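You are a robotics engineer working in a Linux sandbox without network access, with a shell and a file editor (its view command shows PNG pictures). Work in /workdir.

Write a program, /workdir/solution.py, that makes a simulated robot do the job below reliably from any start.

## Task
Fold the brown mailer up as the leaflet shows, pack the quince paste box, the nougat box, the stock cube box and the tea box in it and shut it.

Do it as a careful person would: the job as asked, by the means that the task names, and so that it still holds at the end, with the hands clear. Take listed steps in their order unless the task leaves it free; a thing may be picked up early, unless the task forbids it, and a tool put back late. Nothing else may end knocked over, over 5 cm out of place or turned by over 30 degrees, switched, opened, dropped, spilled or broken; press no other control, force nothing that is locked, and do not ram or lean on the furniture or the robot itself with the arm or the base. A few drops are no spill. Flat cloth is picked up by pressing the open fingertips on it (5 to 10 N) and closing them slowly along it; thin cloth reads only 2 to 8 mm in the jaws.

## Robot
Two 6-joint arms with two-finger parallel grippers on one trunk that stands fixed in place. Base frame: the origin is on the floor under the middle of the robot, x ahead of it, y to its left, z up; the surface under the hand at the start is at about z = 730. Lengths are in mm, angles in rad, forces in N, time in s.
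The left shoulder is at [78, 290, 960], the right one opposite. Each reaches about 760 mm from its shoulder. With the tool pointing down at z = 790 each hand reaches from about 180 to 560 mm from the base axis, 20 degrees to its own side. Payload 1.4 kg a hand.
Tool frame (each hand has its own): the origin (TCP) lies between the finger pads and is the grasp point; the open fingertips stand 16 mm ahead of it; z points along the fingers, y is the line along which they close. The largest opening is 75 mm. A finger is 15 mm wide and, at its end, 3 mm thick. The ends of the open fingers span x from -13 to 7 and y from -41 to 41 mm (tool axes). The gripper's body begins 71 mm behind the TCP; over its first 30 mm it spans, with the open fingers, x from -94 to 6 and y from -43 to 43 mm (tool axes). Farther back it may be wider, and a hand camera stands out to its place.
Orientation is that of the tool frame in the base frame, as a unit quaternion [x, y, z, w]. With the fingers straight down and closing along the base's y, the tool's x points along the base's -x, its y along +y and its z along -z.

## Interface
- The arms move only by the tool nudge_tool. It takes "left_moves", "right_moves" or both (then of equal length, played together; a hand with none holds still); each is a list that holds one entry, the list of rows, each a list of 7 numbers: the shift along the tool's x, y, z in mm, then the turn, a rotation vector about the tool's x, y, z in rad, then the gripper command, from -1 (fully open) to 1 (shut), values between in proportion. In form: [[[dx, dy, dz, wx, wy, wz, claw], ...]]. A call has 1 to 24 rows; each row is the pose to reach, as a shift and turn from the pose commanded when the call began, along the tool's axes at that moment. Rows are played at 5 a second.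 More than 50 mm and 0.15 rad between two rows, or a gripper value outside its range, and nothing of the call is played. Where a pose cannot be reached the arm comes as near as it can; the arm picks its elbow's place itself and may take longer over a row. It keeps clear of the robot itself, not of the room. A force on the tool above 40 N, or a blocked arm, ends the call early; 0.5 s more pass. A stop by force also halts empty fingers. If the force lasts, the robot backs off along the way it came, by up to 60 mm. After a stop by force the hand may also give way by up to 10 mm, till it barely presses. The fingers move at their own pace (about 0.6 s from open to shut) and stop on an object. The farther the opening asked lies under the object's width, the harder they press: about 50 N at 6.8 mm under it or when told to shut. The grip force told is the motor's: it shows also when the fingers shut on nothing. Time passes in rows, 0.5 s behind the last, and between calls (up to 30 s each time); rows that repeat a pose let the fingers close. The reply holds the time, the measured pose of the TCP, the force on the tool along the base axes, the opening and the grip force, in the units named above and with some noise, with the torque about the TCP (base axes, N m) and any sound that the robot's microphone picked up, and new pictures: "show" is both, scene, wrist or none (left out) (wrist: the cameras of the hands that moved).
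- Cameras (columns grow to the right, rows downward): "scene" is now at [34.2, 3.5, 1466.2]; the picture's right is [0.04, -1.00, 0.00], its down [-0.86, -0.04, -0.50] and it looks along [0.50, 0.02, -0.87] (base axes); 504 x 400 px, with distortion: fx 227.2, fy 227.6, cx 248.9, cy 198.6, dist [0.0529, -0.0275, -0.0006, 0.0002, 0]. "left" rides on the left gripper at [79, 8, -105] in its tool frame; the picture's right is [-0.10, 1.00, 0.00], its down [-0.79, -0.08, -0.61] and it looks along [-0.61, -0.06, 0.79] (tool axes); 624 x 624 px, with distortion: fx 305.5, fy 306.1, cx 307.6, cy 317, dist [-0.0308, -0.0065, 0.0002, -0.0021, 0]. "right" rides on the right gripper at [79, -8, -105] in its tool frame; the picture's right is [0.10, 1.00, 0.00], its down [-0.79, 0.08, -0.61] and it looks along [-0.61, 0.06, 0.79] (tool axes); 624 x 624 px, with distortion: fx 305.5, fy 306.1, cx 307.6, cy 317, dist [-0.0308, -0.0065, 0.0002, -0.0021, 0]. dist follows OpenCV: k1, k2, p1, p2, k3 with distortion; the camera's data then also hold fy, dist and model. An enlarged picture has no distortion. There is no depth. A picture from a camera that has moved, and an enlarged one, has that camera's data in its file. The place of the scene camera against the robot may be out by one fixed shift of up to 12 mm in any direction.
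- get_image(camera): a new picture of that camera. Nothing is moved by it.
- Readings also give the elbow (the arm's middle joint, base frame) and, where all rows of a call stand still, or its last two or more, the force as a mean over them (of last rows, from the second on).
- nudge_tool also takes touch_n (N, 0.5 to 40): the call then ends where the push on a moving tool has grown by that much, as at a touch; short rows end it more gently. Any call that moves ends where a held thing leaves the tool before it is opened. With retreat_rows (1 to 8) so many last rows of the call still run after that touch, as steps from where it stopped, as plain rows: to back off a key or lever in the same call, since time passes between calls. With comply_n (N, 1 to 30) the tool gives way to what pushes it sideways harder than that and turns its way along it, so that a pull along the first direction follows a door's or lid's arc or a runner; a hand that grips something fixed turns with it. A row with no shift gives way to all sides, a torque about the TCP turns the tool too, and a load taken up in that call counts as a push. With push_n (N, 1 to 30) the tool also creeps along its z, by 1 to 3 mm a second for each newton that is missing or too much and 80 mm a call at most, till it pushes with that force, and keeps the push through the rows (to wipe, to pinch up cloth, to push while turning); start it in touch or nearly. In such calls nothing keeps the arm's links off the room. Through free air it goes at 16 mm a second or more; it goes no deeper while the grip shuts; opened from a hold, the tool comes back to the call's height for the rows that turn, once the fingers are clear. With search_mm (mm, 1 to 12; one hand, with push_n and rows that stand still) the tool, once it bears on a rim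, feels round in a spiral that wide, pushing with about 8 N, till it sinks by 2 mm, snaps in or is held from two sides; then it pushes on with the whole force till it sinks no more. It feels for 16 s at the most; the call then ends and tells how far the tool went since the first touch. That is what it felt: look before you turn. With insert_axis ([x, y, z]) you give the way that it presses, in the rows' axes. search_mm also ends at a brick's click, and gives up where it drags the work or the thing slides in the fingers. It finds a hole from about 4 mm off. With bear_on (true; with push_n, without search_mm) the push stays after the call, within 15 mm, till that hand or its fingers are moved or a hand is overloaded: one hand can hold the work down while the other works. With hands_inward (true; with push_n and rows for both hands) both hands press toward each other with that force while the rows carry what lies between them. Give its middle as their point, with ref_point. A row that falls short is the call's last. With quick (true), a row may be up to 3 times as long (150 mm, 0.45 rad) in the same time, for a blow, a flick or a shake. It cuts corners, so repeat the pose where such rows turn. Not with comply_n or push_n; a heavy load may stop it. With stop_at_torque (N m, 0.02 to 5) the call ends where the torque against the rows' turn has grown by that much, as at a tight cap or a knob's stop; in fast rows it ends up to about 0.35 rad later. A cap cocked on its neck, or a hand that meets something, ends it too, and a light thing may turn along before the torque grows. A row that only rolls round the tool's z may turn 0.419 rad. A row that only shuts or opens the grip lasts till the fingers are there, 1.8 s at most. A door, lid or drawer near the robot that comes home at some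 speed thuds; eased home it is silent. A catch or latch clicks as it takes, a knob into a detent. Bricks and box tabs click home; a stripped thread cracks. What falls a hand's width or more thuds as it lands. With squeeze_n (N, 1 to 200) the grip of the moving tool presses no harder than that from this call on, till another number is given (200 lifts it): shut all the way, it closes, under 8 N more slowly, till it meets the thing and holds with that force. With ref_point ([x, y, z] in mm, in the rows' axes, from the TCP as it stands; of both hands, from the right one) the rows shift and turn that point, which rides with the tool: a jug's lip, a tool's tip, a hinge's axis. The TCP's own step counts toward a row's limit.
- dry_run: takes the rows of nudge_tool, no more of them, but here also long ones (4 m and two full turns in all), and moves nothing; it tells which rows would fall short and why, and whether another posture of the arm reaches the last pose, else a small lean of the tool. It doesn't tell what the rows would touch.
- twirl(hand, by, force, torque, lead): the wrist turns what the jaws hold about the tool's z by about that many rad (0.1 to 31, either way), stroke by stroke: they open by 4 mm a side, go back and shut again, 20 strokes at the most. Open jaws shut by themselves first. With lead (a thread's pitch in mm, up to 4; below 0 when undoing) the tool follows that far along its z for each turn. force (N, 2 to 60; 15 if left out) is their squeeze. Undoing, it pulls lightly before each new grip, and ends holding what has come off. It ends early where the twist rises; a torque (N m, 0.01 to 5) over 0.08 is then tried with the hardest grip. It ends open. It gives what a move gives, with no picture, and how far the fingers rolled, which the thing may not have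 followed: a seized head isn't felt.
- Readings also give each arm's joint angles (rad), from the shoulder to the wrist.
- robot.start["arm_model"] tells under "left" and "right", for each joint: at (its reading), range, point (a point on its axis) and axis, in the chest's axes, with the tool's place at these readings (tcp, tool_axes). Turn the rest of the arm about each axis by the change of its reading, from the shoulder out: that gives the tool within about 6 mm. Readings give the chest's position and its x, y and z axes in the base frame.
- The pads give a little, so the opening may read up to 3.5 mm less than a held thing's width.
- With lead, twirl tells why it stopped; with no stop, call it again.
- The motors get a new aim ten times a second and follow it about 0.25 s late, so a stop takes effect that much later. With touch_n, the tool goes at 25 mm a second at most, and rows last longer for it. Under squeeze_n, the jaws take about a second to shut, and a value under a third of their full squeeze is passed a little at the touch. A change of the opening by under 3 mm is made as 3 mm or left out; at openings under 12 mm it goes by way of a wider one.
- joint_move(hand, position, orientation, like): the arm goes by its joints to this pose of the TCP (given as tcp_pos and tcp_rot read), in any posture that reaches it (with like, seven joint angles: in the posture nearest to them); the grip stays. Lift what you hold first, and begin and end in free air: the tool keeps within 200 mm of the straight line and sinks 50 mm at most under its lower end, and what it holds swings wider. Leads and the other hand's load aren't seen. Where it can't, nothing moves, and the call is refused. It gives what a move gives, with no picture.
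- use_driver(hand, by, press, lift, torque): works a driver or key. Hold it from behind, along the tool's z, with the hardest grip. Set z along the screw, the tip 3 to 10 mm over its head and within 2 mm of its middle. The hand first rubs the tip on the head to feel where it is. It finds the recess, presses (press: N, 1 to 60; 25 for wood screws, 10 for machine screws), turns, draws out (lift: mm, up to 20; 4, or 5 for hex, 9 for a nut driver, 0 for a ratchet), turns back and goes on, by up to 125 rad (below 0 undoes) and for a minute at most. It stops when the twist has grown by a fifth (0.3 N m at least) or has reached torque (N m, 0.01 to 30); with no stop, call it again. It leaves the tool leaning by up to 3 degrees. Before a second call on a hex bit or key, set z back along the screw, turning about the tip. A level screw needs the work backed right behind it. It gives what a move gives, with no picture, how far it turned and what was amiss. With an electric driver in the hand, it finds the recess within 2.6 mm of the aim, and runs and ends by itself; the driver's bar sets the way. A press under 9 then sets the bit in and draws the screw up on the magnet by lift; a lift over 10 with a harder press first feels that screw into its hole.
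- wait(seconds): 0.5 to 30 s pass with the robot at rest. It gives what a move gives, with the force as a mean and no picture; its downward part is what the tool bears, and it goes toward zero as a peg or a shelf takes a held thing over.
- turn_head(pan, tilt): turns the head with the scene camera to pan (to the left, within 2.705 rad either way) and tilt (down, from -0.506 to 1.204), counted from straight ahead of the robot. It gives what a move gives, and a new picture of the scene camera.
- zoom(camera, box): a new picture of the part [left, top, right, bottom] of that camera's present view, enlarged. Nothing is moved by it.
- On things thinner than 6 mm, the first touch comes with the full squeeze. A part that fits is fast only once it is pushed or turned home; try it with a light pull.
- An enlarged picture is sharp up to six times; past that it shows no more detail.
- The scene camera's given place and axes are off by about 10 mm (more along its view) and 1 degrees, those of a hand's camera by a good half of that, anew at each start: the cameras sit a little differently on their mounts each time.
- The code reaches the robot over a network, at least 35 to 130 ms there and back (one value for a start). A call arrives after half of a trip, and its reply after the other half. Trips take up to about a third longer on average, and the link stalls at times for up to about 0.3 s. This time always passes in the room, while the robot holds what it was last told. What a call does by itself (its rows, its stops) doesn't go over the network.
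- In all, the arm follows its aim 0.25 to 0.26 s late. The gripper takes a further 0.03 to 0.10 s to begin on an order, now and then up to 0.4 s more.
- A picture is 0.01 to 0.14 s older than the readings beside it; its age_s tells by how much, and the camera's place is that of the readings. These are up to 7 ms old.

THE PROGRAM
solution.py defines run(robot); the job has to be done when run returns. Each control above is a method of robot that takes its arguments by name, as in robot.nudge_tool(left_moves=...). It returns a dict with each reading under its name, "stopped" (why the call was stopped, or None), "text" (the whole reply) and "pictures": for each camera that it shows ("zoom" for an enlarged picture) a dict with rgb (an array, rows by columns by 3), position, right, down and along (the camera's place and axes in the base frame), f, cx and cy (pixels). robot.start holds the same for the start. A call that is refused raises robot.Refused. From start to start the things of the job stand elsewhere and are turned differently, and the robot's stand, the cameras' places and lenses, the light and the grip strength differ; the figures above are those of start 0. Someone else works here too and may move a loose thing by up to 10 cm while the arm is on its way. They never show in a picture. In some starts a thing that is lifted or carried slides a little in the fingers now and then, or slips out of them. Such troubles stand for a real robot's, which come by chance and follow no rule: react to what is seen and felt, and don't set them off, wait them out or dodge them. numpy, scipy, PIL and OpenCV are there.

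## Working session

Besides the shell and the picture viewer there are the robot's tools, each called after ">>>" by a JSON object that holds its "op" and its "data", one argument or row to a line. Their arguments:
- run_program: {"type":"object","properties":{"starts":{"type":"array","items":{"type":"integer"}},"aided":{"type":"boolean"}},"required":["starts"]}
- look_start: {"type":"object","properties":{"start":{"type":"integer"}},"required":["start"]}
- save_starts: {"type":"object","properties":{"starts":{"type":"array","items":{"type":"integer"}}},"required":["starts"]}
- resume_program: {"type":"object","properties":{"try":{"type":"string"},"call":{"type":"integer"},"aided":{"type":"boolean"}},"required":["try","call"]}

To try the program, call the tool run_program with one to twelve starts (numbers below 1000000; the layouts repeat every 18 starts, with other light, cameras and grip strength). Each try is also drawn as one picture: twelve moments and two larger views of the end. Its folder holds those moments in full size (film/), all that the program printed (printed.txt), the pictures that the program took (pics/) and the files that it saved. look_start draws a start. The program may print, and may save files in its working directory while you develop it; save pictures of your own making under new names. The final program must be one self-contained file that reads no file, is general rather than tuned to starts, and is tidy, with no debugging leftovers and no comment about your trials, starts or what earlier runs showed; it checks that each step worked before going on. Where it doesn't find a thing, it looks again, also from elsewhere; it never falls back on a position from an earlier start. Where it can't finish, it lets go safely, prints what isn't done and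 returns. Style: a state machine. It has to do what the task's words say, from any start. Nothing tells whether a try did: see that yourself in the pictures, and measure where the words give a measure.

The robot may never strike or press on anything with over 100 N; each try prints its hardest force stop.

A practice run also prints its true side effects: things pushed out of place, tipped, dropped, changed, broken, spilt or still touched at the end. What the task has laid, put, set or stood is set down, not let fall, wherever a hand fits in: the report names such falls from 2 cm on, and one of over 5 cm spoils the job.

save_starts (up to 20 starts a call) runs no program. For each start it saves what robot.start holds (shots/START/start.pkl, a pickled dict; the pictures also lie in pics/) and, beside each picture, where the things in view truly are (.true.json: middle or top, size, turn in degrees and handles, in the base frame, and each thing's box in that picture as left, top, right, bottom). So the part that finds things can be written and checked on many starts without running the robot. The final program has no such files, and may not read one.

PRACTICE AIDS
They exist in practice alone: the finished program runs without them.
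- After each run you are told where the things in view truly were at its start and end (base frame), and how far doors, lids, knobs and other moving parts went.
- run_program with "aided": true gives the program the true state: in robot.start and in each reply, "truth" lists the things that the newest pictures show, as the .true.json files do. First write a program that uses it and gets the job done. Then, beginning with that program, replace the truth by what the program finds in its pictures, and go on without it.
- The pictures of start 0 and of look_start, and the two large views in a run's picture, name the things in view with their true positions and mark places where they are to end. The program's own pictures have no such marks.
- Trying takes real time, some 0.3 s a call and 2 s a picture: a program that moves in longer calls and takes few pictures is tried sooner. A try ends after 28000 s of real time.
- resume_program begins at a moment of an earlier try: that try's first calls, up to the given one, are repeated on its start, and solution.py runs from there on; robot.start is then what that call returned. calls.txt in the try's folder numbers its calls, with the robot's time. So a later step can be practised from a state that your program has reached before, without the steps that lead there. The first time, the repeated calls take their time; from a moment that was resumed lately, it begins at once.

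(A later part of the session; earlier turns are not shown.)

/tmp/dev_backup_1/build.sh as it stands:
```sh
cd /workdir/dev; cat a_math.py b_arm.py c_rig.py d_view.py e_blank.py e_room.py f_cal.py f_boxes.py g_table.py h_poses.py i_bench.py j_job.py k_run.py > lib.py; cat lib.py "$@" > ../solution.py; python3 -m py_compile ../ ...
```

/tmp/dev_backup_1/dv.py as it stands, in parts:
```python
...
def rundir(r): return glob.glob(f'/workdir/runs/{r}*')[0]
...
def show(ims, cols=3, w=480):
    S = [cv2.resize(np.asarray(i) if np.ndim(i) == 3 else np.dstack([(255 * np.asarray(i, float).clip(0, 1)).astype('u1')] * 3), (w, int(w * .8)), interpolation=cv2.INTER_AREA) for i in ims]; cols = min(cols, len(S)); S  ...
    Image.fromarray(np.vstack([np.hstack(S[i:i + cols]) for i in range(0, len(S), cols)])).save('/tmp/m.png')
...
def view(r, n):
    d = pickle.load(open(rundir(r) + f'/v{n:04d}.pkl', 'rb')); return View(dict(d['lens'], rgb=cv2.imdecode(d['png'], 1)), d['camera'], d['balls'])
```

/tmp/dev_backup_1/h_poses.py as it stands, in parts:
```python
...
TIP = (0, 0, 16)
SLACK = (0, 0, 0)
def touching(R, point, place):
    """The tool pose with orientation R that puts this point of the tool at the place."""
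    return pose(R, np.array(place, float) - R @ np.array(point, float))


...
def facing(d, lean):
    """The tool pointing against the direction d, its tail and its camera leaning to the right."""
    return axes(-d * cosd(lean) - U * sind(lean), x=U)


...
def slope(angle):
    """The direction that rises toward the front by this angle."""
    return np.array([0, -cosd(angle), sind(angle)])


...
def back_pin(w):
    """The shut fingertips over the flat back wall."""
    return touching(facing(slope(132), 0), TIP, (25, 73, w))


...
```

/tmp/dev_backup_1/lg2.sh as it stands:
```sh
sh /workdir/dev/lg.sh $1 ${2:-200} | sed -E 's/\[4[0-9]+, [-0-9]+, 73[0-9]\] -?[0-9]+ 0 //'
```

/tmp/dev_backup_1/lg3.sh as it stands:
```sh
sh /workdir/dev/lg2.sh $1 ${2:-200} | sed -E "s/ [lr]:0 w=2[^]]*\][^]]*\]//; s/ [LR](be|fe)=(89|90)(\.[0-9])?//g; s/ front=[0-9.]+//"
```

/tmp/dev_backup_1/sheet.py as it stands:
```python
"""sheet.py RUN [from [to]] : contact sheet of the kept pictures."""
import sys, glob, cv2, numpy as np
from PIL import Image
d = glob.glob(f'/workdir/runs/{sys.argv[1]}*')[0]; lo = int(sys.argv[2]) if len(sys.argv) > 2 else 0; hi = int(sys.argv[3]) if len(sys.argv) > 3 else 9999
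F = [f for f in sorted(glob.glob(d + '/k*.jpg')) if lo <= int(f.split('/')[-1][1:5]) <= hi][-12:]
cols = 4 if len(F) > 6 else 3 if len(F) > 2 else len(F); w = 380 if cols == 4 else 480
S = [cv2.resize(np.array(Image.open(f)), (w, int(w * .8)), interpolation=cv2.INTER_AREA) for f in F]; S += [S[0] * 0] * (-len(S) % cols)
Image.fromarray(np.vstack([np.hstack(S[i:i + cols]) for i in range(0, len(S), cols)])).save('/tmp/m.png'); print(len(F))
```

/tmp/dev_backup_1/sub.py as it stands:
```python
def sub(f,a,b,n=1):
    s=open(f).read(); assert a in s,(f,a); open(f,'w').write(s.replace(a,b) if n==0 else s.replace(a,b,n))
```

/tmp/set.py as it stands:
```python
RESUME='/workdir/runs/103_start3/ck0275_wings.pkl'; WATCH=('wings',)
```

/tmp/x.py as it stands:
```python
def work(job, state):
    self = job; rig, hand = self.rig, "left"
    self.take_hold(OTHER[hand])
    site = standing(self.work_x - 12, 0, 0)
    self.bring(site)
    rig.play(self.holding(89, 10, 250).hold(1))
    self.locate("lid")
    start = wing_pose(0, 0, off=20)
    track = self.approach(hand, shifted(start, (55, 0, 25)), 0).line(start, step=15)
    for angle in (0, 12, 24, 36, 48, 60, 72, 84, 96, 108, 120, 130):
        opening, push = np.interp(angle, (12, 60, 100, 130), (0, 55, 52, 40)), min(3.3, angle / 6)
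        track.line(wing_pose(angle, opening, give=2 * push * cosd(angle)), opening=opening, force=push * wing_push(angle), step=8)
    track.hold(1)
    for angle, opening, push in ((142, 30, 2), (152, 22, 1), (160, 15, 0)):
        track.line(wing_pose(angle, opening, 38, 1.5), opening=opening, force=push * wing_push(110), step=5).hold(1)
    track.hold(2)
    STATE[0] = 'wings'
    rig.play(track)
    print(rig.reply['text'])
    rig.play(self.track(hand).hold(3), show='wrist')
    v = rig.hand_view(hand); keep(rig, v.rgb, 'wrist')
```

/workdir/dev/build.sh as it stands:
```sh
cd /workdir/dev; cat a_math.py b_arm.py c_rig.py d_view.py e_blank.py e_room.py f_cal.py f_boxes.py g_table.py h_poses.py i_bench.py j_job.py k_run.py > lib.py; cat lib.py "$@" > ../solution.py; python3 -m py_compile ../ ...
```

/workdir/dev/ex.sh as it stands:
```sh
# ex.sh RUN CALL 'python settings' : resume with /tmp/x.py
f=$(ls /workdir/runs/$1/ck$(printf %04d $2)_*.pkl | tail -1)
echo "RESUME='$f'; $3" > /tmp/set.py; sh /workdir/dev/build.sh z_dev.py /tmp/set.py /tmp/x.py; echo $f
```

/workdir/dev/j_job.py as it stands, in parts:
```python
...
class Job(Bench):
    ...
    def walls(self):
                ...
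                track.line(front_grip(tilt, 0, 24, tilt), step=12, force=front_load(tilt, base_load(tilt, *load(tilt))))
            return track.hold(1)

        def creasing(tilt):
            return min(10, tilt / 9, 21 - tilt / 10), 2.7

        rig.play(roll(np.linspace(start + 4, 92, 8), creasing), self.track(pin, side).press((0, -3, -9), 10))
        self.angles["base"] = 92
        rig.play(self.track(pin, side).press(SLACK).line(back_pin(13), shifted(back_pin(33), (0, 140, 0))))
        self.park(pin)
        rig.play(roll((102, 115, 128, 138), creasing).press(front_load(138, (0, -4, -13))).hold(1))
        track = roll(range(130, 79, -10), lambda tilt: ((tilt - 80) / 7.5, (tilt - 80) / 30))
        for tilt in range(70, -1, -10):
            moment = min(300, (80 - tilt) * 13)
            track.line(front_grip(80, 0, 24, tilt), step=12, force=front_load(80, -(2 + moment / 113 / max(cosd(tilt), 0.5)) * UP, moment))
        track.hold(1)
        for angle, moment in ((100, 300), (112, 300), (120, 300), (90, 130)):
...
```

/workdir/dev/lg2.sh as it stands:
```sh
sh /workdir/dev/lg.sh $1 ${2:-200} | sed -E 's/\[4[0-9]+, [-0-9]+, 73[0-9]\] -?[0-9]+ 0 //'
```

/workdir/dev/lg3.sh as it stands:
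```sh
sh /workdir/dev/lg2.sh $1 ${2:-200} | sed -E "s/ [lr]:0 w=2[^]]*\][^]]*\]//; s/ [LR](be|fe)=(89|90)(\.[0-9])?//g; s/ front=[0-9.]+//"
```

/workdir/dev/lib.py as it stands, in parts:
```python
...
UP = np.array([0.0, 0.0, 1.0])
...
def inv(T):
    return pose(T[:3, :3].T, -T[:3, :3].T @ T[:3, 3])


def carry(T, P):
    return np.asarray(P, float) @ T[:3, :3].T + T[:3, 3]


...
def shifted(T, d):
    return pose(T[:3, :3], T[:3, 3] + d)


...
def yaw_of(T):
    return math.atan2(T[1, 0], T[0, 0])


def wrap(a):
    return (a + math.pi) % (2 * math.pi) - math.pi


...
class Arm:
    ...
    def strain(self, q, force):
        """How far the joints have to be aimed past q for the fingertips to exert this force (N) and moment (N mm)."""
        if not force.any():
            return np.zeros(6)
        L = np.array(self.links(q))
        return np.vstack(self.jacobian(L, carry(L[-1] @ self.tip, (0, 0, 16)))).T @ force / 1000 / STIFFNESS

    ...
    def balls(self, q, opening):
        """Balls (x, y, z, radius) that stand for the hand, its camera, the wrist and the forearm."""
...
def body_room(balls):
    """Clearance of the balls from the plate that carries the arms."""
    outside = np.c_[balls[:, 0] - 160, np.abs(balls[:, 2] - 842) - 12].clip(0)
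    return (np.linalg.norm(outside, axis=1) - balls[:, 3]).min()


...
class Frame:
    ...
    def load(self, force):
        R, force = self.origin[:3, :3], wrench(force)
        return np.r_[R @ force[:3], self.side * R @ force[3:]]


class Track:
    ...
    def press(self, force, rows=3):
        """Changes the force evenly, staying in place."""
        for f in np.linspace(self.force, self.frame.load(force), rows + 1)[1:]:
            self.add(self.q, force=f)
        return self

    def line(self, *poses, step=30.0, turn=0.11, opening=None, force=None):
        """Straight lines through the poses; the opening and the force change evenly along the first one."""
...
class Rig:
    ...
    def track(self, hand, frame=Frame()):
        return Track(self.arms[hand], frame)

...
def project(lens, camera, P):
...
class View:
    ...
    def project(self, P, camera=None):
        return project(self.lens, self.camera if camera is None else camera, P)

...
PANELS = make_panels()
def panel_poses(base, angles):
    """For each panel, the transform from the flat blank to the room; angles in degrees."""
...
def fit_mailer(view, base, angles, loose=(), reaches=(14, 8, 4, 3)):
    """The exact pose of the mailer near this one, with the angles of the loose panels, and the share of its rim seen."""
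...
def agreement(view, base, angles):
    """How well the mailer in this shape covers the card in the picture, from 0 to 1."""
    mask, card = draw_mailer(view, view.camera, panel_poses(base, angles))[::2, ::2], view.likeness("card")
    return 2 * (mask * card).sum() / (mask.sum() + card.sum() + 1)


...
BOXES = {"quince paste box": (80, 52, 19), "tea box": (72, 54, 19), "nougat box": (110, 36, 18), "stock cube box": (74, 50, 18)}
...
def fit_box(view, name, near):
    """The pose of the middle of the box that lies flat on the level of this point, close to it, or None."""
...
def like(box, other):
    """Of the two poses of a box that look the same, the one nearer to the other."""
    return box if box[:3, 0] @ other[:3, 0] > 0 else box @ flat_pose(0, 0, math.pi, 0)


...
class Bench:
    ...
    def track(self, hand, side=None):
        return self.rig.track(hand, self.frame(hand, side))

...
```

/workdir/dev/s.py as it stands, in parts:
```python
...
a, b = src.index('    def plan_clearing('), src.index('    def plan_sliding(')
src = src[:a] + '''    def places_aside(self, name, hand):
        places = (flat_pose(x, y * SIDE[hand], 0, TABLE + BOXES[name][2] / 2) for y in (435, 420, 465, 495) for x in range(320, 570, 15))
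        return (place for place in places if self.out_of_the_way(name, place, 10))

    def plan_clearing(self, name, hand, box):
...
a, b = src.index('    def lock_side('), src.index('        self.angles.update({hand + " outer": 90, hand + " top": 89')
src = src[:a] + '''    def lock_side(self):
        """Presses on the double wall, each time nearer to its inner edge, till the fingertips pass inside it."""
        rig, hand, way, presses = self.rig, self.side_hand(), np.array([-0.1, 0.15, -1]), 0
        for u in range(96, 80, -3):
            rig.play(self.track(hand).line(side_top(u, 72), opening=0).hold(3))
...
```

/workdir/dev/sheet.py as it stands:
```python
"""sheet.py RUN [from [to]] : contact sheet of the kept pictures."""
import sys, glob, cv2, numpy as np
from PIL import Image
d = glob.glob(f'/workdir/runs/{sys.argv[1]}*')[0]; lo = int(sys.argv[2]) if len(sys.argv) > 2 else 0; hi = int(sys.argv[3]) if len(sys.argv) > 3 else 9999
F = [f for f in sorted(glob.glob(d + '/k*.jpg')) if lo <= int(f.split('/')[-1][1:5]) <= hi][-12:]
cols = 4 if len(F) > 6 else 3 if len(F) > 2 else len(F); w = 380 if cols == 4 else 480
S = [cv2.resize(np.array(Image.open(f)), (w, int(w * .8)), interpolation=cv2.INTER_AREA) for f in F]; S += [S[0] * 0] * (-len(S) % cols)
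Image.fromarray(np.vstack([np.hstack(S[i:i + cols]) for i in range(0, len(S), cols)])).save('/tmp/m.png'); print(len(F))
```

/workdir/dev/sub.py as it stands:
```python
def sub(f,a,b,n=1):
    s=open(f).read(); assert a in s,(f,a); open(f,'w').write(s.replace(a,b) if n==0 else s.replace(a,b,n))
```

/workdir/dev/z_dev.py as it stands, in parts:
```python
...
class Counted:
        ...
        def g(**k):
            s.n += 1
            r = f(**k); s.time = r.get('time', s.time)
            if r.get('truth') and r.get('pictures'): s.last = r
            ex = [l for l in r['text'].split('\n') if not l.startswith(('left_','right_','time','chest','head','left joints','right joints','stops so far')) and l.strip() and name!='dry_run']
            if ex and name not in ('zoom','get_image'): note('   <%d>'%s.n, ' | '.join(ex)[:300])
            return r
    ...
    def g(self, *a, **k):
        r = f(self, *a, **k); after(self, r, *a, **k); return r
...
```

```bash
cd /workdir/dev; sh lg3.sh 106_start3 190 | sed -E 's/ [LR] ?(outer|top|inner)=[0-9.]+//g' | tail -8; python3 sheet.py 106_start3 285
```

```text
[282]   locate [413.1  -1.9] turn -0.6 d=2.2 share=0.94 lid=2 | true back=90
[283]   approach l:17 w=0 lag=[0 1 0] F=[ 1 -5  0]
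[285]   work l:35 w=12.9 lag=[-2  1  1] F=[-1 -3  2]
[286]   watch Lwing=167
[287]   work l:3 w=15.9 lag=[-2  0  1] F=[-1 -2  1]
[288]   watch Lwing=164 lid=-2
[289] END Lwing=164 lid=-2
time 604.1
4
```

```bash
cd /workdir/dev; sed -i "s/^    STATE\[0\] = 'wings'$//; s/^    print(rig.reply\['text'\])/    v = rig.look(corners(job.base, job.angles), 40); keep(rig, v.rgb, 'peak'); say(rig, 'peak')/" /tmp/x.py; sh ex.sh 103_start3 275 "WATCH=()"
```

```text
/workdir/runs/103_start3/ck0275_wings.pkl
```

>>> {"op": "resume_program", "data": {
  "try": "103_start3",
  "call": 275,
  "aided": true
}}

```text
start 3: the program ran to its end; ended at 604 s after 13 calls; force stops 0; side effects: ob box front is still touched; ob box lid is still touched; ob box flap is still touched; ob box left dust is still touched; picture: runs/107_start3/film.png
truly, at the start (base frame, mm): brown mailer middle [303.0, 139.0, 731.0], turned -120.0 degrees; quince paste box middle [483.0, 420.0, 739.0], turned 169.0 degrees; brown mailer inside top [307.0, 137.0, 733.0], turned -120.0 degrees; nougat box middle [272.0, -265.0, 739.0], turned -69.0 degrees; stock cube box middle [306.0, 436.0, 739.0], turned -131.0 degrees; tea box middle [496.0, -188.0, 739.0], turned 177.0 degrees; brown mailer left front ear middle [289.0, 284.0, 731.0], turned to -0.0 degrees (shut 90.0, open 0.0); brown mailer left outer wall middle [366.0, 249.0, 731.0], turned to -0.0 degrees (shut 90.0, open 0.0); brown mailer left wall top middle [381.0, 277.0, 731.0], turned to 0.0 degrees (shut 90.0, open 0.0); brown mailer left inner wall middle [397.0, 304.0, 731.0], turned to 0.0 degrees (shut 90.0, open 0.0); brown mailer front wall middle [229.0, 181.0, 731.0], turned to 0.0 degrees (shut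 90.0, open 0.0); brown mailer left back ear middle [435.0, 202.0, 731.0], turned to 0.0 degrees (shut 90.0, open 0.0); brown mailer back wall middle [377.0, 97.0, 731.0], turned to -0.0 degrees (shut 90.0, open 0.0); brown mailer left lid wing middle [504.0, 149.0, 731.0], turned to 0.0 degrees (shut 90.0, open 0.0); brown mailer right front ear middle [171.0, 76.0, 731.0], turned to -0.0 degrees (shut 90.0, open 0.0); brown mailer right outer wall middle [240.0, 28.0, 731.0], turned to -0.0 degrees (shut 90.0, open 0.0)
truly, at the end (base frame, mm): brown mailer middle [411.0, -2.0, 731.0], turned -90.0 degrees; quince paste box middle [412.0, 32.0, 742.0], turned 180.0 degrees; nougat box middle [388.0, -7.0, 761.0], turned -97.0 degrees; stock cube box middle [436.0, -9.0, 761.0], turned 84.0 degrees; brown mailer left lid wing middle [464.0, 65.0, 845.0], turned to 163.7 degrees (shut 90.0, open 0.0); brown mailer right front ear middle [379.0, -97.0, 759.0], turned to 89.5 degrees (shut 90.0, open 0.0); brown mailer front wall middle [354.0, -2.0, 760.0], turned to 89.5 degrees (shut 90.0, open 0.0); brown mailer lid middle [470.0, -2.0, 843.0], turned to -1.8 degrees (shut 90.0, open 0.0); brown mailer right wall top middle [411.0, -97.0, 788.0], turned to 92.5 degrees (shut 90.0, open 0.0); brown mailer right inner wall middle [411.0, -93.0, 760.0], turned to 86.8 degrees (shut 90.0, open 0.0); brown mailer right outer wall middle [411.0, -100.0, 760.0], turned to 89.5 degrees (shut 90.0, open 0.0); brown mailer left wall top middle [411.0, 94.0, 788.0], turned to 91.9 degrees (shut 90.0, open 0.0); brown mailer tuck flap middle [473.0, -2.0, 923.0], turned to 0.2 degrees (shut 90.0, open 0.0); brown mailer left back ear middle [443.0, 94.0, 759.0], turned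 to 89.5 degrees (shut 90.0, open 0.0); brown mailer left inner wall middle [411.0, 90.0, 760.0], turned to 87.4 degrees (shut 90.0, open 0.0); brown mailer left outer wall middle [411.0, 97.0, 760.0], turned to 89.5 degrees (shut 90.0, open 0.0)
truly, parts that move: brown mailer left front ear turns from 90 (shut) to 0 (open) degrees: -0 at the start, -0 to -0 on the way, -0 at the end; brown mailer left outer wall turns from 90 (shut) to 0 (open) degrees: -0 at the start, -0 to 89.5 on the way, 89.5 at the end; brown mailer left wall top turns from 90 (shut) to 0 (open) degrees: 0 at the start, 0 to 92.2 on the way, 91.9 at the end; brown mailer left inner wall turns from 90 (shut) to 0 (open) degrees: 0 at the start, 0 to 87.4 on the way, 87.4 at the end; brown mailer front wall turns from 90 (shut) to 0 (open) degrees: 0 at the start, 0 to 89.9 on the way, 89.5 at the end; brown mailer left back ear turns from 90 (shut) to 0 (open) degrees: 0 at the start, 0 to 89.5 on the way, 89.5 at the end; brown mailer back wall turns from 90 (shut) to 0 (open) degrees: -0 at the start, -0 to 89.6 on the way, 89.6 at the end; brown mailer left lid wing turns from 90 (shut) to 0 (open) degrees: 0 at the start, -1 to 163.7 on the way, 163.7 at the end
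```

```bash
cd /workdir/dev; sh lg3.sh 107_start3 190 | sed -E 's/ [LR] ?(outer|top|inner)=[0-9.]+//g' | tail -12; python3 sheet.py 107_start3 285;  sh lg3.sh 103_start3 190 | sed -n '/== wings call 275/,/== wings call 290/p'| sed -E 's/ [LR] ?(outer|top|inner)=[0-9.]+//g'; grep -E "^ *<28[0-9]>" ../runs/103_start3/log.txt
```

```text
[277]   locate [421.5   4. ] turn -26.4 d=0 share=0.90 lid=1 | true back=90
[278]   take_hold r:9 w=2.4 lag=[1 0 1] F=[0 0 2]
[279]   take_hold r:1 w=2.4 lag=[ 2 -1  0] F=[0 0 6]
[280]   bring r:10 w=2.4 lag=[ 2 -1  1] F=[ 1 -2  2]
[281]   work r:2 w=2.4 lag=[ 4 -2 -1] F=[-2  1 12]
[282]   locate [413.1  -2.1] turn -0.8 d=2.7 share=0.94 lid=2 | true back=90
[283]   approach l:18 w=0 lag=[ 0  3 -1] F=[-2  1  0]
[285]   work l:35 w=15.3 lag=[-3  0  1] F=[-1 -2  2]
[286] peak Lwing=164 lid=-2
[287]   work l:3 w=15.3 lag=[-3  0  1] F=[-2 -2  1]
[288] END Lwing=164 lid=-2
time 603.9
3
== wings call 275 t=576 cpu=27
[276]   approach r:21 w=30 lag=[0 2 2] F=[2 0 1]
[277]   locate [421.5   4. ] turn -26.3 d=0.1 share=0.90 lid=1 | true back=90
[278]   take_hold r:9 w=2.4 lag=[3 0 0] F=[1 0 2]
[279]   take_hold r:1 w=2.4 lag=[ 3 -1 -1] F=[-1  1  6]
[280]   bring r:10 w=2.4 lag=[ 3 -1  0] F=[ 1 -2  3]
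[281]   wings r:2 w=2.4 lag=[ 5 -2 -1] F=[ 0  0 11]
[282]   locate [412.8  -2.8] turn -0.7 d=3.2 share=0.95 lid=2 | true back=90
[283]   approach l:17 w=0 lag=[ 0  1 -1] F=[ 1 -5  0]
[285]   wings l:43 w=56.4 lag=[ 0 -1 -1] F=[ 2 -3  0]
[286]   park l:17 w=75 lag=[-1  0  1] F=[-1  2  0]
[287]   let_go r:6 w=30.6 lag=[ 0 -1 -1] F=[ 1 -2 -1]
[288]   park r:19 w=75 lag=[-1  0  0] F=[-2 -2 -2]
[289]   locate [411.3  -2.1] turn 0.2 d=2 share=0.84 lid=1 | true Lwing=76
== wings call 290 t=615 cpu=28
```

```bash
cd /workdir/runs/103_start3; ls | grep -v -E "^(ck|k0|v0)"; sed -n '280,287p' calls.txt | cut -c1-200
```

```text
calls.txt
film
film.png
log.txt
pics
printed.txt
solution.py
280 588.4 s nudge_tool
281 589.6 s nudge_tool
282 589.7 s zoom
283 594.0 s nudge_tool
284 599.4 s nudge_tool
285 603.8 s nudge_tool
286 608.0 s nudge_tool
287 610.2 s nudge_tool
```

```bash
cd /workdir/dev; sh lg3.sh 103_start6 170 | sed -n '/== pack call 272/,/== tuck/p'| sed -E 's/ [LR] ?(outer|top|inner)=[0-9.]+//g' | grep -v -E "park|let_go|agree"; python3 sheet.py 103_start6 280 345
```

```text
== pack call 272 t=538 cpu=21
[274]   fit_box stock cube box (array([469. , 439.6, 739. ]), -0.3) | true [465, 435, 739] 0 0
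[275]   locate [423.5  -0.1] turn 27.2 d=0.1 share=0.98 lid=1 | true
[276]   pick l:10 w=75 lag=[-2 -1  0] F=[ 0 -1  0]
[276]   fit_box stock cube box (array([462. , 434.2, 739. ]), 179.8) | true [465, 435, 739] 0 0
[277]   pick l:10 w=49 lag=[ 0 -1 -1] F=[0 0 1]
[278]   pick l:3 w=49 lag=[ 0 -3 -3] F=[ 1  0 -2]
[279]   pack l:24 w=49 lag=[-3 -2 -3] F=[-3 -2  0]
[280]   locate [423.5  -0.1] turn 27.2 d=0 share=0.95 lid=0 | true back=89
[281]   pack l:1 w=49 lag=[-2 -2 -3] F=[-3 -1  0]
[282]   set_down l:10 w=49 lag=[ 0 -1  2] F=[-1  0  3]
[283]   pack l:3 w=54.9 lag=[0 0 2] F=[0 0 2]
[284]   push_back l:21 w=54.9 lag=[ 0  0 -3] F=[ 0  0 -1]
[286]   locate [424.1   0.1] turn 27.3 d=0.7 share=0.97 lid=1 | true
== pack call 287 t=568 cpu=24
[289]   fit_box nougat box (array([ 514.6, -434.8,  739. ]), 0.1) | true [511, -440, 739] 180 0
[290]   locate [424.1   0.2] turn 27.3 d=0.1 share=0.98 lid=1 | true
[291]   approach r:19 w=30.2 lag=[ 1 -1 -2] F=[ 0 -2  0]
[292]   locate [424.2   0.2] turn 27.3 d=0.1 share=0.99 lid=1 | true back=89
[293]   take_hold r:9 w=2.7 lag=[ 0 -1 -1] F=[ 0 -1  2]
[294]   take_hold r:1 w=2.5 lag=[ 1 -2 -1] F=[-1 -2  3]
[295]   bring r:16 w=2.5 lag=[ 2 -3  0] F=[ 2 -1  2]
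[298]   locate [422.3   3.3] turn -26.8 d=4.3 share=0.95 lid=1 | true
[299]   pick r:11 w=63.6 lag=[ 0 -1  1] F=[ 1 -1  2]
[299]   fit_box nougat box (array([ 514.2, -432.1,  739. ]), 179.7) | true [511, -440, 739] 180 0
[300]   pick r:10 w=35.1 lag=[0 0 1] F=[ 1 -2  2]
[301]   pick r:3 w=35.1 lag=[ 1 -4 -4] F=[ 0 -1 -1]
[303]   pack r:28 w=35.1 lag=[ 2 -2 -3] F=[0 1 1]
[304]   locate [422.4   3.3] turn -26.8 d=0.2 share=0.94 lid=1 | true back=90
[305]   pack r:1 w=35.1 lag=[ 3 -2 -4] F=[0 0 0]
[306]   set_down r:10 w=35.1 lag=[ 0  0 17] F=[ 3 -1 10]
[307]   pack r:3 w=41.2 lag=[ 0  0 18] F=[ 0  0 -1]
[308]   pack r:5 w=41.2 lag=[ 1  1 -2] F=[ 1  0 -1]
[310]   locate [422.1   3.5] turn -26.9 d=0.3 share=0.95 lid=1 | true
!! pack Trouble('the nougat box does not lie in its place') pack:1874
[312] FAIL
== recover call 312 t=618 cpu=29
[318]   locate [422.1   3.4] turn -26.9 d=0.1 share=0.94 lid=1 | true
== pack call 318 t=623 cpu=29
== wings call 318 t=623 cpu=29
[319]   approach r:21 w=29.6 lag=[4 1 0] F=[ 3 -1  0]
[320]   locate [421.9   3.4] turn -27 d=0.3 share=0.99 lid=1 | true back=90
[321]   take_hold r:9 w=2.5 lag=[0 0 1] F=[0 0 2]
[322]   take_hold r:1 w=2.5 lag=[ 1 -1  0] F=[-1  2  6]
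[323]   bring r:10 w=2.5 lag=[0 0 1] F=[0 0 2]
[324]   wings r:2 w=2.5 lag=[ 2 -1 -1] F=[ 0  1 12]
[325]   locate [413.7  -1.2] turn -0.7 d=1.8 share=0.98 lid=1 | true back=90
[326]   approach l:17 w=0 lag=[0 2 2] F=[ 2 -5  0]
[328]   wings l:43 w=55.9 lag=[0 1 0] F=[ 1 -1 -1]
[332]   locate [410.3  -1.9] turn 0.4 d=3.6 share=0.84 lid=7 | true Lwing=30
!! wings Trouble('the left wing is not folded') wings:1905
[334] FAIL Lwing=30
== recover call 334 t=662 cpu=30
[340]   locate [410.2  -1.9] turn 0.4 d=0.1 share=0.76 lid=7 | true Lwing=30
== wings call 340 t=666 cpu=31
[341]   approach r:19 w=29.8 lag=[ 0  0 -1] F=[ 2 -2  1]
[342]   locate [410.3  -2. ] turn 0.4 d=0.1 share=0.77 lid=7 | true back=91 lid=4
[343]   take_hold r:9 w=2.5 lag=[1 0 0] F=[ 1 -1  3]
[344]   take_hold r:1 w=2.5 lag=[ 1 -1 -1] F=[1 1 6]
[345]   wings r:2 w=2.5 lag=[ 2 -2 -2] F=[ 1  0 11]
[346]   locate [411.4  -2. ] turn 0.3 d=1.1 share=0.79 lid=7 | true back=91 lid=4
[347]   approach l:17 w=0 lag=[0 3 1] F=[ 0 -1  1]
[349]   wings l:43 w=56 lag=[ 0 -1 -1] F=[ 2 -2 -1]
[353]   locate [411.3  -2.3] turn 0.2 d=0.3 share=0.87 lid=2 | true Lwing=77
== wings call 354 t=701 cpu=32
[355]   approach l:17 w=29.8 lag=[-2  3  0] F=[-1  0  2]
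[356]   locate [411.2  -2.3] turn 0.3 d=0.1 share=0.94 lid=2 | true back=89 Lwing=77
[357]   take_hold l:9 w=2.5 lag=[-1  0  0] F=[-1  1  2]
[358]   take_hold l:1 w=2.5 lag=[-2  0  0] F=[1 2 5]
[359]   wings l:2 w=2.5 lag=[-3 -1 -1] F=[-1  0 12]
[360]   locate [412.3  -2.4] turn 0.1 d=1.1 share=0.94 lid=3 | true back=89 Lwing=77 lid=1
[361]   approach r:17 w=0 lag=[3 2 0] F=[1 3 0]
[363]   wings r:43 w=56.2 lag=[ 1 -1 -1] F=[-1 -2 -1]
[367]   locate [411.8  -2.4] turn -0.1 d=0.6 share=0.81 lid=2 | true Lwing=77 Rwin
== wings call 368 t=736 cpu=33
== tuck call 368 t=736 cpu=33
12
```

View /tmp/m.png

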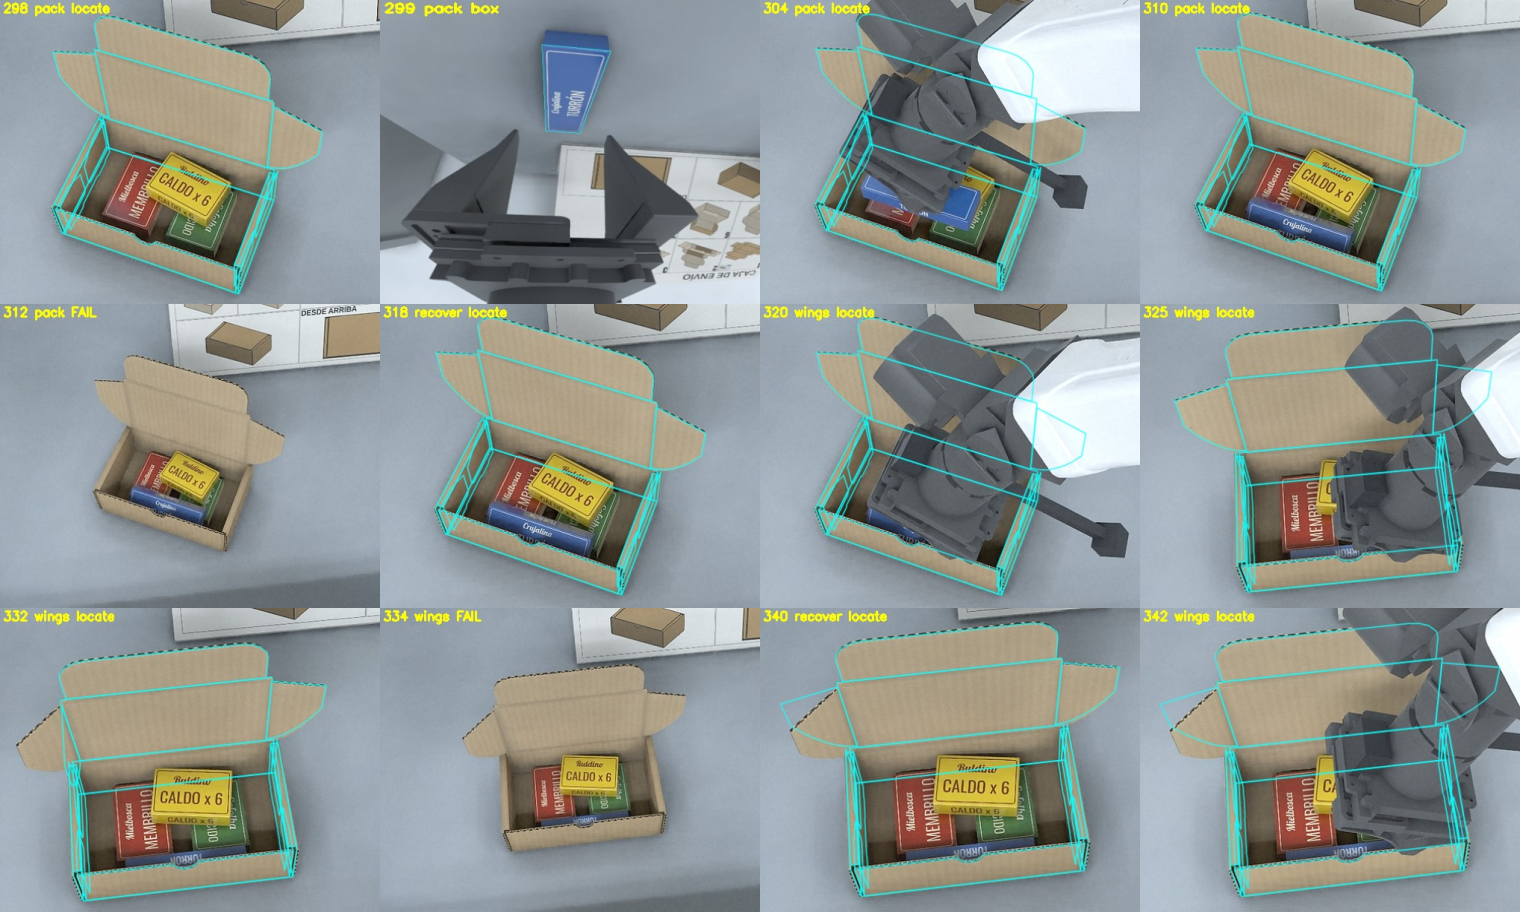

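```bash
cd /workdir/dev; grep -h "out of reach" ../runs/*/log.txt | sed -E 's/[0-9]+/N/g' | sort | uniq -c | sort -rn | head -8 | cut -c1-330; grep -h "out of reach" ../runs/103_start8/log.txt | head -2| cut -c1-400; cat fake.py
```

```text
     13    <N> right hand out of reach, approached as far as the arm can: row N (row N: the arm would meet the robot's body; short by N.N mm and N.N rad)
      5 !! recover Trouble('a move was cut short: a pose was out of reach') recover:N,stop_work:N,free:N,fine:N,play:N
      5 !! lift Trouble('a move was cut short: a pose was out of reach') lift:N,fine:N,play:N
      4 !! walls Trouble('a move was cut short: a pose was out of reach') walls:N,fine:N,play:N
      3    <N> right hand out of reach, approached as far as the arm can: row N (row N: the arm would meet the other arm; short by N.N mm and N.N rad)
      1 !! pack Trouble('a move was cut short: a pose was out of reach') pack:N,pick:N,fine:N,play:N
      1    <N> left hand out of reach, approached as far as the arm can: row N (row N: the arm would meet the robot's body; short by N.N mm and N.N rad) | stops so far: N, the hardest at N N
   <133> right hand out of reach, approached as far as the arm can: row 3 (row 3: the arm would meet the other arm; short by 9.0 mm and 0.035 rad)
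!! walls Trouble('a move was cut short: a pose was out of reach') walls:1669,fine:2168,play:389
"""Offline kinematic check of the whole job with a robot that follows perfectly."""
import sys, pickle, json, glob, time
import lib
from lib import *
np.set_printoptions(precision=0, suppress=True, linewidth=190)
class FakeRobot:
    def __init__(s, start): s.start = start
    def wait(s, **k): return dict(text='')
    def joint_move(s, **k): return dict(text='')
    Refused = KeyError
def fake(n, verbose=False, mirror=False):
    start = pickle.load(open(f'/workdir/shots/{n}/start.pkl', 'rb'))
    tj = json.load(open(glob.glob(f'/workdir/shots/{n}/pics/*scene.true.json')[0])); things = tj if isinstance(tj, list) else tj.get('things', tj.get('truth'))
    th = {t['name']: t for t in things}
    for f in glob.glob(f'/workdir/shots/{n}/pics/*.true.json'):
        tj = json.load(open(f))
        for t in (tj if isinstance(tj, list) else tj.get('things', tj.get('truth'))): th.setdefault(t['name'], t)
    job = Job(FakeRobot(start)); rig = job.rig; log = {}; cur = ['']
    def play(*tracks, **k):
        tracks = [t for t in tracks if t.rows]
        for i in range(max(len(t.rows) for t in tracks)):
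            for t in tracks: t.arm.q, t.arm.opening, t.arm.force = t.rows[min(i, len(t.rows) - 1)]
            B = {h: a.balls(a.q, a.opening) for h, a in rig.arms.items()}; L = log.setdefault(cur[0], dict(body=999, arms=999, leaf=999, elbow=999, mail=999, up=999, rows=0)); L['rows'] += 1
            L['body'] = min(L['body'], *[body_room(b) for h, b in B.items()]); L['arms'] = min(L['arms'], room_between(*B.values()))
            L['elbow'] = min(L['elbow'], *[100 * a.q[2] for a in rig.arms.values()])
            if job.table:
                L['leaf'] = min(L['leaf'], *[job.table.before_leaflet(b, b[:, 3]) for b in B.values()])
                if cur[0].startswith('pack'): L['up'] = min(L['up'], *[room_to_panels(b[12:], panel_poses(job.base, job.angles)) for b in B.values()])
                if verbose:
                    for h, b in B.items():
                        if cur[0].startswith('pack'):
                            for name, T in panel_poses(job.base, job.angles).items():
                                r = [room_to_panels(b[k:k+1], {name: T}) for k in range(12, len(b))] if room_to_panels(b[12:], {name: T}) < 3 else [9]
                                if min(r) < 3: print(cur[0], i, h, name, 12 + np.argmin(r), round(min(r)), carry(inv(job.base), b[12 + np.argmin(r), :3]))
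                        if job.table.before_leaflet(b, b[:, 3]) < 5:
                            k = np.argmin([job.table.before_leaflet(x[None], x[3]) for x in b]); print(cur[0], i, h, 'leaf', k, b[k])
        if job.table: L['mail'] = min(L['mail'], job.table.before_leaflet(corners(job.base, job.angles)))
        rig.clicks += 2
    rig.play = play; rig.where = lambda h: rig.arms[h].tool(); rig.look = lambda *a: None; rig.hand_view = lambda h: type('V', (), {'balance': lambda s: np.zeros(2)})(); rig.correct = lambda *a: None; rig.rest = lambda *a: None; rig.lag = lambda h: np.zeros(3); job.recognise = lambda *a: None
    rig.width = lambda h: 2.3 if rig.arms[h].opening < 1 else rig.arms[h].opening + (6 if rig.arms[h].opening > 20 else 1.2)
    m = th['brown mailer']; base = flat_pose(*m['centre'][:2], math.radians(m['yaw']), TABLE + HALF)
    lib.spot_blank = lambda v: (base, 1); lib.settle_eye = lambda v, b: (rig.eye, b, 1); lib.calibrate = lambda a, v: (len(v), 0); lib.box_shown = lambda *a: 1
    if n < 9:
        d = pickle.load(open(f'/workdir/runs/072_start{n + 18}/survey.pkl', 'rb')); t = RealTable(View(dict(d['wide'][1], rgb=d['wide'][0]), d['eye'], d['balls']))
    else:
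        t = RealTable(View(start['pictures']['scene'], rig.eye)); t.near = max(215, np.median(t.foot[:, 0]) - 475); t.left, t.right = min(t.left, 600), max(t.right, -560)
    lib.Table = lambda v: t
    truth = {k: flat_pose(*th[k]['centre'][:2], math.radians(th[k]['yaw']), TABLE + BOXES[k][2] / 2) for k in BOXES}
    job.find_box = lambda name: job.boxes.setdefault(name, truth[name]); lib.fit_box = lambda v, name, near: job.boxes.get(name)
    def locate(*a):
        if cur[0].startswith('place') and abs(math.degrees(wrap(yaw_of(job.base) - yaw_of(job.site)))) < 7.2: job.base = job.base @ MIDDLE @ flat_pose(0, 0, wrap(yaw_of(job.site) - yaw_of(job.base)), 0) @ inv(MIDDLE)
        return 0
    job.locate = locate; job.still_shows = lambda *a: False
    state = 'survey'; seen = {}; t0 = time.time(); err = ''
    while state != 'done':
        seen[state] = seen.get(state, 0) + 1; cur[0] = f'{state}{seen[state]}'
        if seen[state] > 7: err = 'LOOP ' + state; break
        try: state = getattr(job, state)()
        except Trouble as e:
            import traceback; err = f'{cur[0]}: {e} @' + ','.join(str(f.lineno) for f in traceback.extract_tb(e.__traceback__)[1:-1]); break
    bad = [f"{k}:" + ' '.join(f'{a}={v[a]:.0f}' for a, lim in (('body', 21), ('elbow', 68), ('arms', 22), ('leaf', 10), ('mail', 15), ('up', -30)) if v[a] < lim) for k, v in log.items()]
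    print(n, 'm', job.side, 'near %.0f foot %.0f site %.0f' % (t.near, t.foot[:, 0].min(), job.site[0, 3]), {k: v for k, v in seen.items() if k in ('clear', 'place')}, 'rows', sum(v['rows'] for v in log.values()), '%.0fs' % (time.time() - t0), err, '|', '; '.join(b for b in bad if not b.endswith(':')), flush=True)
RealTable = lib.Table
if __name__ == '__main__':
    for n in sys.argv[1:]: fake(int(n.strip('v')), 'v' in n)
```

```bash
cd /workdir/dev; cat > s2.py <<'E'
from dv import *
import lib, sys
def sim(run, state, patch=None):
    f = sorted(glob.glob(rundir(run) + f'/ck*_{state}.pkl'))[0]; n = int(f.split('/')[-1][2:6])
    job = load(run, n); rig = job.rig; out = []
    def play(*tracks, **k):
        tracks = [t for t in tracks if t.rows]; m = []
        for i in range(max(len(t.rows) for t in tracks)):
            for t in tracks: t.arm.q, t.arm.opening, t.arm.force = t.rows[min(i, len(t.rows) - 1)]
            B = [a.balls(a.q + a.strain(a.q, a.force) - a.offset, a.opening) for a in rig.arms.values()]
            D = np.linalg.norm(B[0][:, None, :3] - B[1][None, :, :3], axis=2) - B[0][:, None, 3] - B[1][None, :, 3]
            m.append((round(D.min()), np.unravel_index(D.argmin(), D.shape), round(min(body_room(b) for b in B))))
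        out.append(m)
    rig.play = play; job.check_pinch = lambda *a: None; job.locate = lambda *a: 0
    if patch: patch(job)
    try: getattr(job, state)()
    except Trouble as e: print(e)
    return out
if __name__ == '__main__':
    for s in (8, 9, 3, 6, 7, 12, 13):
        o = sim(f'103_start{s}', 'walls'); print(s, [x[0] for x in o[1][-4:]], [x[0] for x in o[2]], min(o[2])[1], min(x[0] for m in o for x in m), min(x[2] for m in o for x in m))
E
python3 s2.py
```

```text
8 [57, 44, 32, 32] [24, 16, 9, 4, 28, 54, 82, 110, 132] (np.int64(18), np.int64(30)) 4 38
9 [47, 37, 28, 28] [20, 13, 7, 3, 26, 53, 81, 107, 129] (np.int64(18), np.int64(30)) 3 33
3 [52, 43, 35, 35] [30, 24, 17, 10, 31, 56, 83, 112, 135] (np.int64(18), np.int64(30)) 10 33
6 [57, 49, 40, 40] [32, 26, 19, 13, 35, 61, 88, 112, 134] (np.int64(30), np.int64(20)) 13 39
7 [56, 43, 30, 30] [22, 14, 8, 3, 27, 54, 82, 106, 129] (np.int64(30), np.int64(20)) 3 36
12 [53, 44, 35, 35] [29, 24, 18, 11, 33, 58, 86, 113, 135] (np.int64(30), np.int64(20)) 11 42
13 [60, 46, 32, 32] [25, 19, 13, 9, 32, 59, 86, 109, 131] (np.int64(18), np.int64(30)) 9 61
```

```bash
cd /workdir/dev; cat > /tmp/e.py <<'E'
from sub import sub
sub('h_poses.py', 'return touching(facing(slope(132), 0), TIP, (25, 73, w))', 'return touching(facing(slope(138), 0), TIP, (25, 75, w))')
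sub('j_job.py', 'rig.play(self.track(pin, side).press(SLACK).line(back_pin(13), shifted(back_pin(33), (0, 140, 0))))',
 'rig.play(self.track(pin, side).press((0, 0, -4), 1).line(shifted(back_pin(6), (0, 20, 0)), step=10, force=SLACK)\n                 .line(shifted(back_pin(33), (0, 140, 0))))')
E
python3 /tmp/e.py; sh build.sh; python3 s2.py
```

```text
8 [57, 44, 32, 32] [24, 16, 9, 4, 28, 54, 82, 110, 132] (np.int64(18), np.int64(30)) 4 38
9 [47, 37, 28, 28] [20, 13, 7, 3, 26, 53, 81, 107, 129] (np.int64(18), np.int64(30)) 3 33
3 [52, 43, 35, 35] [30, 24, 17, 10, 31, 56, 83, 112, 135] (np.int64(18), np.int64(30)) 10 33
6 [57, 49, 40, 40] [32, 26, 19, 13, 35, 61, 88, 112, 134] (np.int64(30), np.int64(20)) 13 39
7 [56, 43, 30, 30] [22, 14, 8, 3, 27, 54, 82, 106, 129] (np.int64(30), np.int64(20)) 3 36
12 [53, 44, 35, 35] [29, 24, 18, 11, 33, 58, 86, 113, 135] (np.int64(30), np.int64(20)) 11 42
13 [60, 46, 32, 32] [25, 19, 13, 9, 32, 59, 86, 109, 131] (np.int64(18), np.int64(30)) 9 61Traceback (most recent call last):
  File "/tmp/e.py", line 1, in <module>
    from sub import sub
ModuleNotFoundError: No module named 'sub'
```

```bash
cd /workdir/dev; PYTHONPATH=. python3 /tmp/e.py; sh build.sh; python3 s2.py
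```

```text
8 [57, 44, 32, 32] [23, 29, 36, 44, 64, 85, 107, 126, 144] (np.int64(18), np.int64(30)) 23 33
9 [47, 37, 28, 28] [20, 25, 33, 42, 62, 83, 105, 123, 142] (np.int64(18), np.int64(30)) 20 33
3 [52, 43, 35, 35] [31, 36, 41, 48, 67, 88, 109, 129, 147] (np.int64(11), np.int64(30)) 31 33
6 [57, 49, 40, 40] [32, 37, 44, 50, 71, 91, 112, 128, 147] (np.int64(30), np.int64(20)) 32 39
7 [56, 43, 30, 30] [21, 27, 34, 40, 61, 82, 103, 122, 141] (np.int64(30), np.int64(20)) 21 36
12 [53, 44, 35, 35] [30, 35, 42, 46, 66, 87, 108, 129, 146] (np.int64(30), np.int64(10)) 30 42
13 [60, 46, 32, 32] [25, 31, 38, 44, 64, 85, 106, 125, 144] (np.int64(18), np.int64(30)) 25 61
```

```bash
cd /workdir/dev; cat > s3.py <<'E'
from dv import *
import sys
for d in sorted(glob.glob('/workdir/runs/10[0-3]_*')):
    cks = sorted(glob.glob(d + '/ck*_pack.pkl')); run = d.split('/')[-1]
    for f in cks[1:]:
        n = int(f.split('/')[-1][2:6]); job = load(run, n)
        if not job.packed: continue
        name = list(job.packed)[-1]
        m = max(int(g.split('/')[-1][1:5]) for g in glob.glob(d + '/v*.pkl') if int(g.split('/')[-1][1:5]) <= n)
        v = view(run, m); T = job.base @ job.packed[name]
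        b = fit_box(v, name, T[:3, 3] - UP * BOXES[name][2] / 2)
        if b is None: print(run, name, None); continue
        r = inv(job.base) @ like(b, T); print(run, name[:6], r[:2, 3].round(1), round(math.degrees(wrap(yaw_of(r) - yaw_of(job.packed[name]))), 1), end=' | ' if 'noug' not in name else '\n')
E
python3 s3.py | sed -E 's/\| 10[0-9]_start[0-9]+/|/g'
```

```text
100_start1 quince paste box None
100_start1 tea box None
100_start1 stock  [ 5.  27.5] -4.5 | nougat [ -4.1 -19.6] 0.6
100_start2 quince paste box None
100_start2 tea box None
100_start2 stock  [ 9.7 27. ] -5.8 | nougat [ -5.5 -19.9] 0.1
100_start4 quince [-32.7   2.3] 0.8 | quince [-32.8   6.2] 2.5 | tea bo [35.9 12.7] 1.7 | stock  [ 6.8 27.8] -3.9 | nougat [ -8.3 -18. ] 0.2
103_start13 quince paste box None
103_start13 tea box None
103_start13 stock  [12.6 25.4] -8.4 | nougat [ -4.3 -17.3] -2.5
103_start3 quince paste box None
103_start3 tea box None
103_start3 stock  [ 9.3 26. ] -7.4 | nougat box None
103_start6 quince paste box None
103_start6 tea box None
103_start6 stock  [14.7 23.9] -11.4 | nougat box None
103_start7 quince paste box None
103_start7 tea box None
103_start7 stock  [10.2 26.5] -7.3 | nougat [ -2.  -19.3] 1.6
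```

```bash
cd /workdir/dev; sh lg3.sh 103_start7 170 | sed -n '/== shut/,/== recover/p'| sed -E 's/ [LR] ?(outer|top|inner)=[0-9.]+//g' | head -20; cat > s3.py <<'E'
from dv import *
ims=[]
for run in ('103_start7','103_start12','100_start1'):
    f = sorted(glob.glob(rundir(run) + '/ck*_shut.pkl'))[0]; n = int(f.split('/')[-1][2:6]); job = load(run, n)
    m = min(k for k in [int(g.split('/')[-1][1:5]) for g in glob.glob(rundir(run) + '/v*.pkl')] if k > n)
    v = view(run, m); ang = {**job.angles, 'lid': 91, 'tuck': 100}
    b, a, share = fit_mailer(v, job.base, ang, ())
    print(run, m, job.base[:2, 3], b[:2, 3], share, agreement(v, b, a))
    im = v.rgb.copy()
    for nme, T in panel_poses(b, a).items():
        P = np.array(PANELS[nme][3], float); P = np.c_[P, np.zeros(len(P))]
        cv2.polylines(im, [np.round(v.project(carry(T, P)) * 8).astype('i4')], True, (0,255,255), 1, cv2.LINE_AA, 3)
    ims += [v.rgb, im]
show(ims[::2] + ims[1::2], 3, 460)
E
python3 s3.py
```

```text
== shut call 359 t=732 cpu=33
[361]   shut r:45 w=55.1 lag=[ 4  5 -4] F=[-1  0 10]
[363]   shut r:11 w=55.3 lag=[ 1 -1 -2] F=[-1  1 -2]
[364]   park r:16 w=75 lag=[-2 -1 -1] F=[-2 -2 -1]
      agree 0.966 [414.3  -0.7] back=89 lid=35 base=0 tuck=100
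      agree 0.966 [414.3  -0.7] back=89 lid=35 base=0 tuck=100
      agree 0.984 [414.1  -0.6] back=89 lid=55 base=0 tuck=100
      agree 0.984 [414.1  -0.6] back=89 lid=55 base=0 tuck=100
      agree 0.986 [414.1  -0.6] back=89 lid=90 base=0 tuck=100
      agree 0.986 [414.1  -0.6] back=89 lid=90 base=0 tuck=100
[368]   locate [411.3  -0.6] turn -1.5 d=2.8 share=0.64  | true Rwing=89
!! shut Trouble('the lid does not stay shut') shut:1968
[369] FAIL Rwing=89
== recover call 369 t=781 cpu=34
103_start7 365 [408.01  -1.22] [414.08  -0.61] 0.6447876447876448 0.9855959940187536
103_start12 340 [412.51  -2.8 ] [414.    -1.16] 0.6319702602230484 0.9857151235096552
100_start1 348 [410.42  -1.3 ] [410.94   0.71] 0.6739130434782609 0.9835224260967241
```

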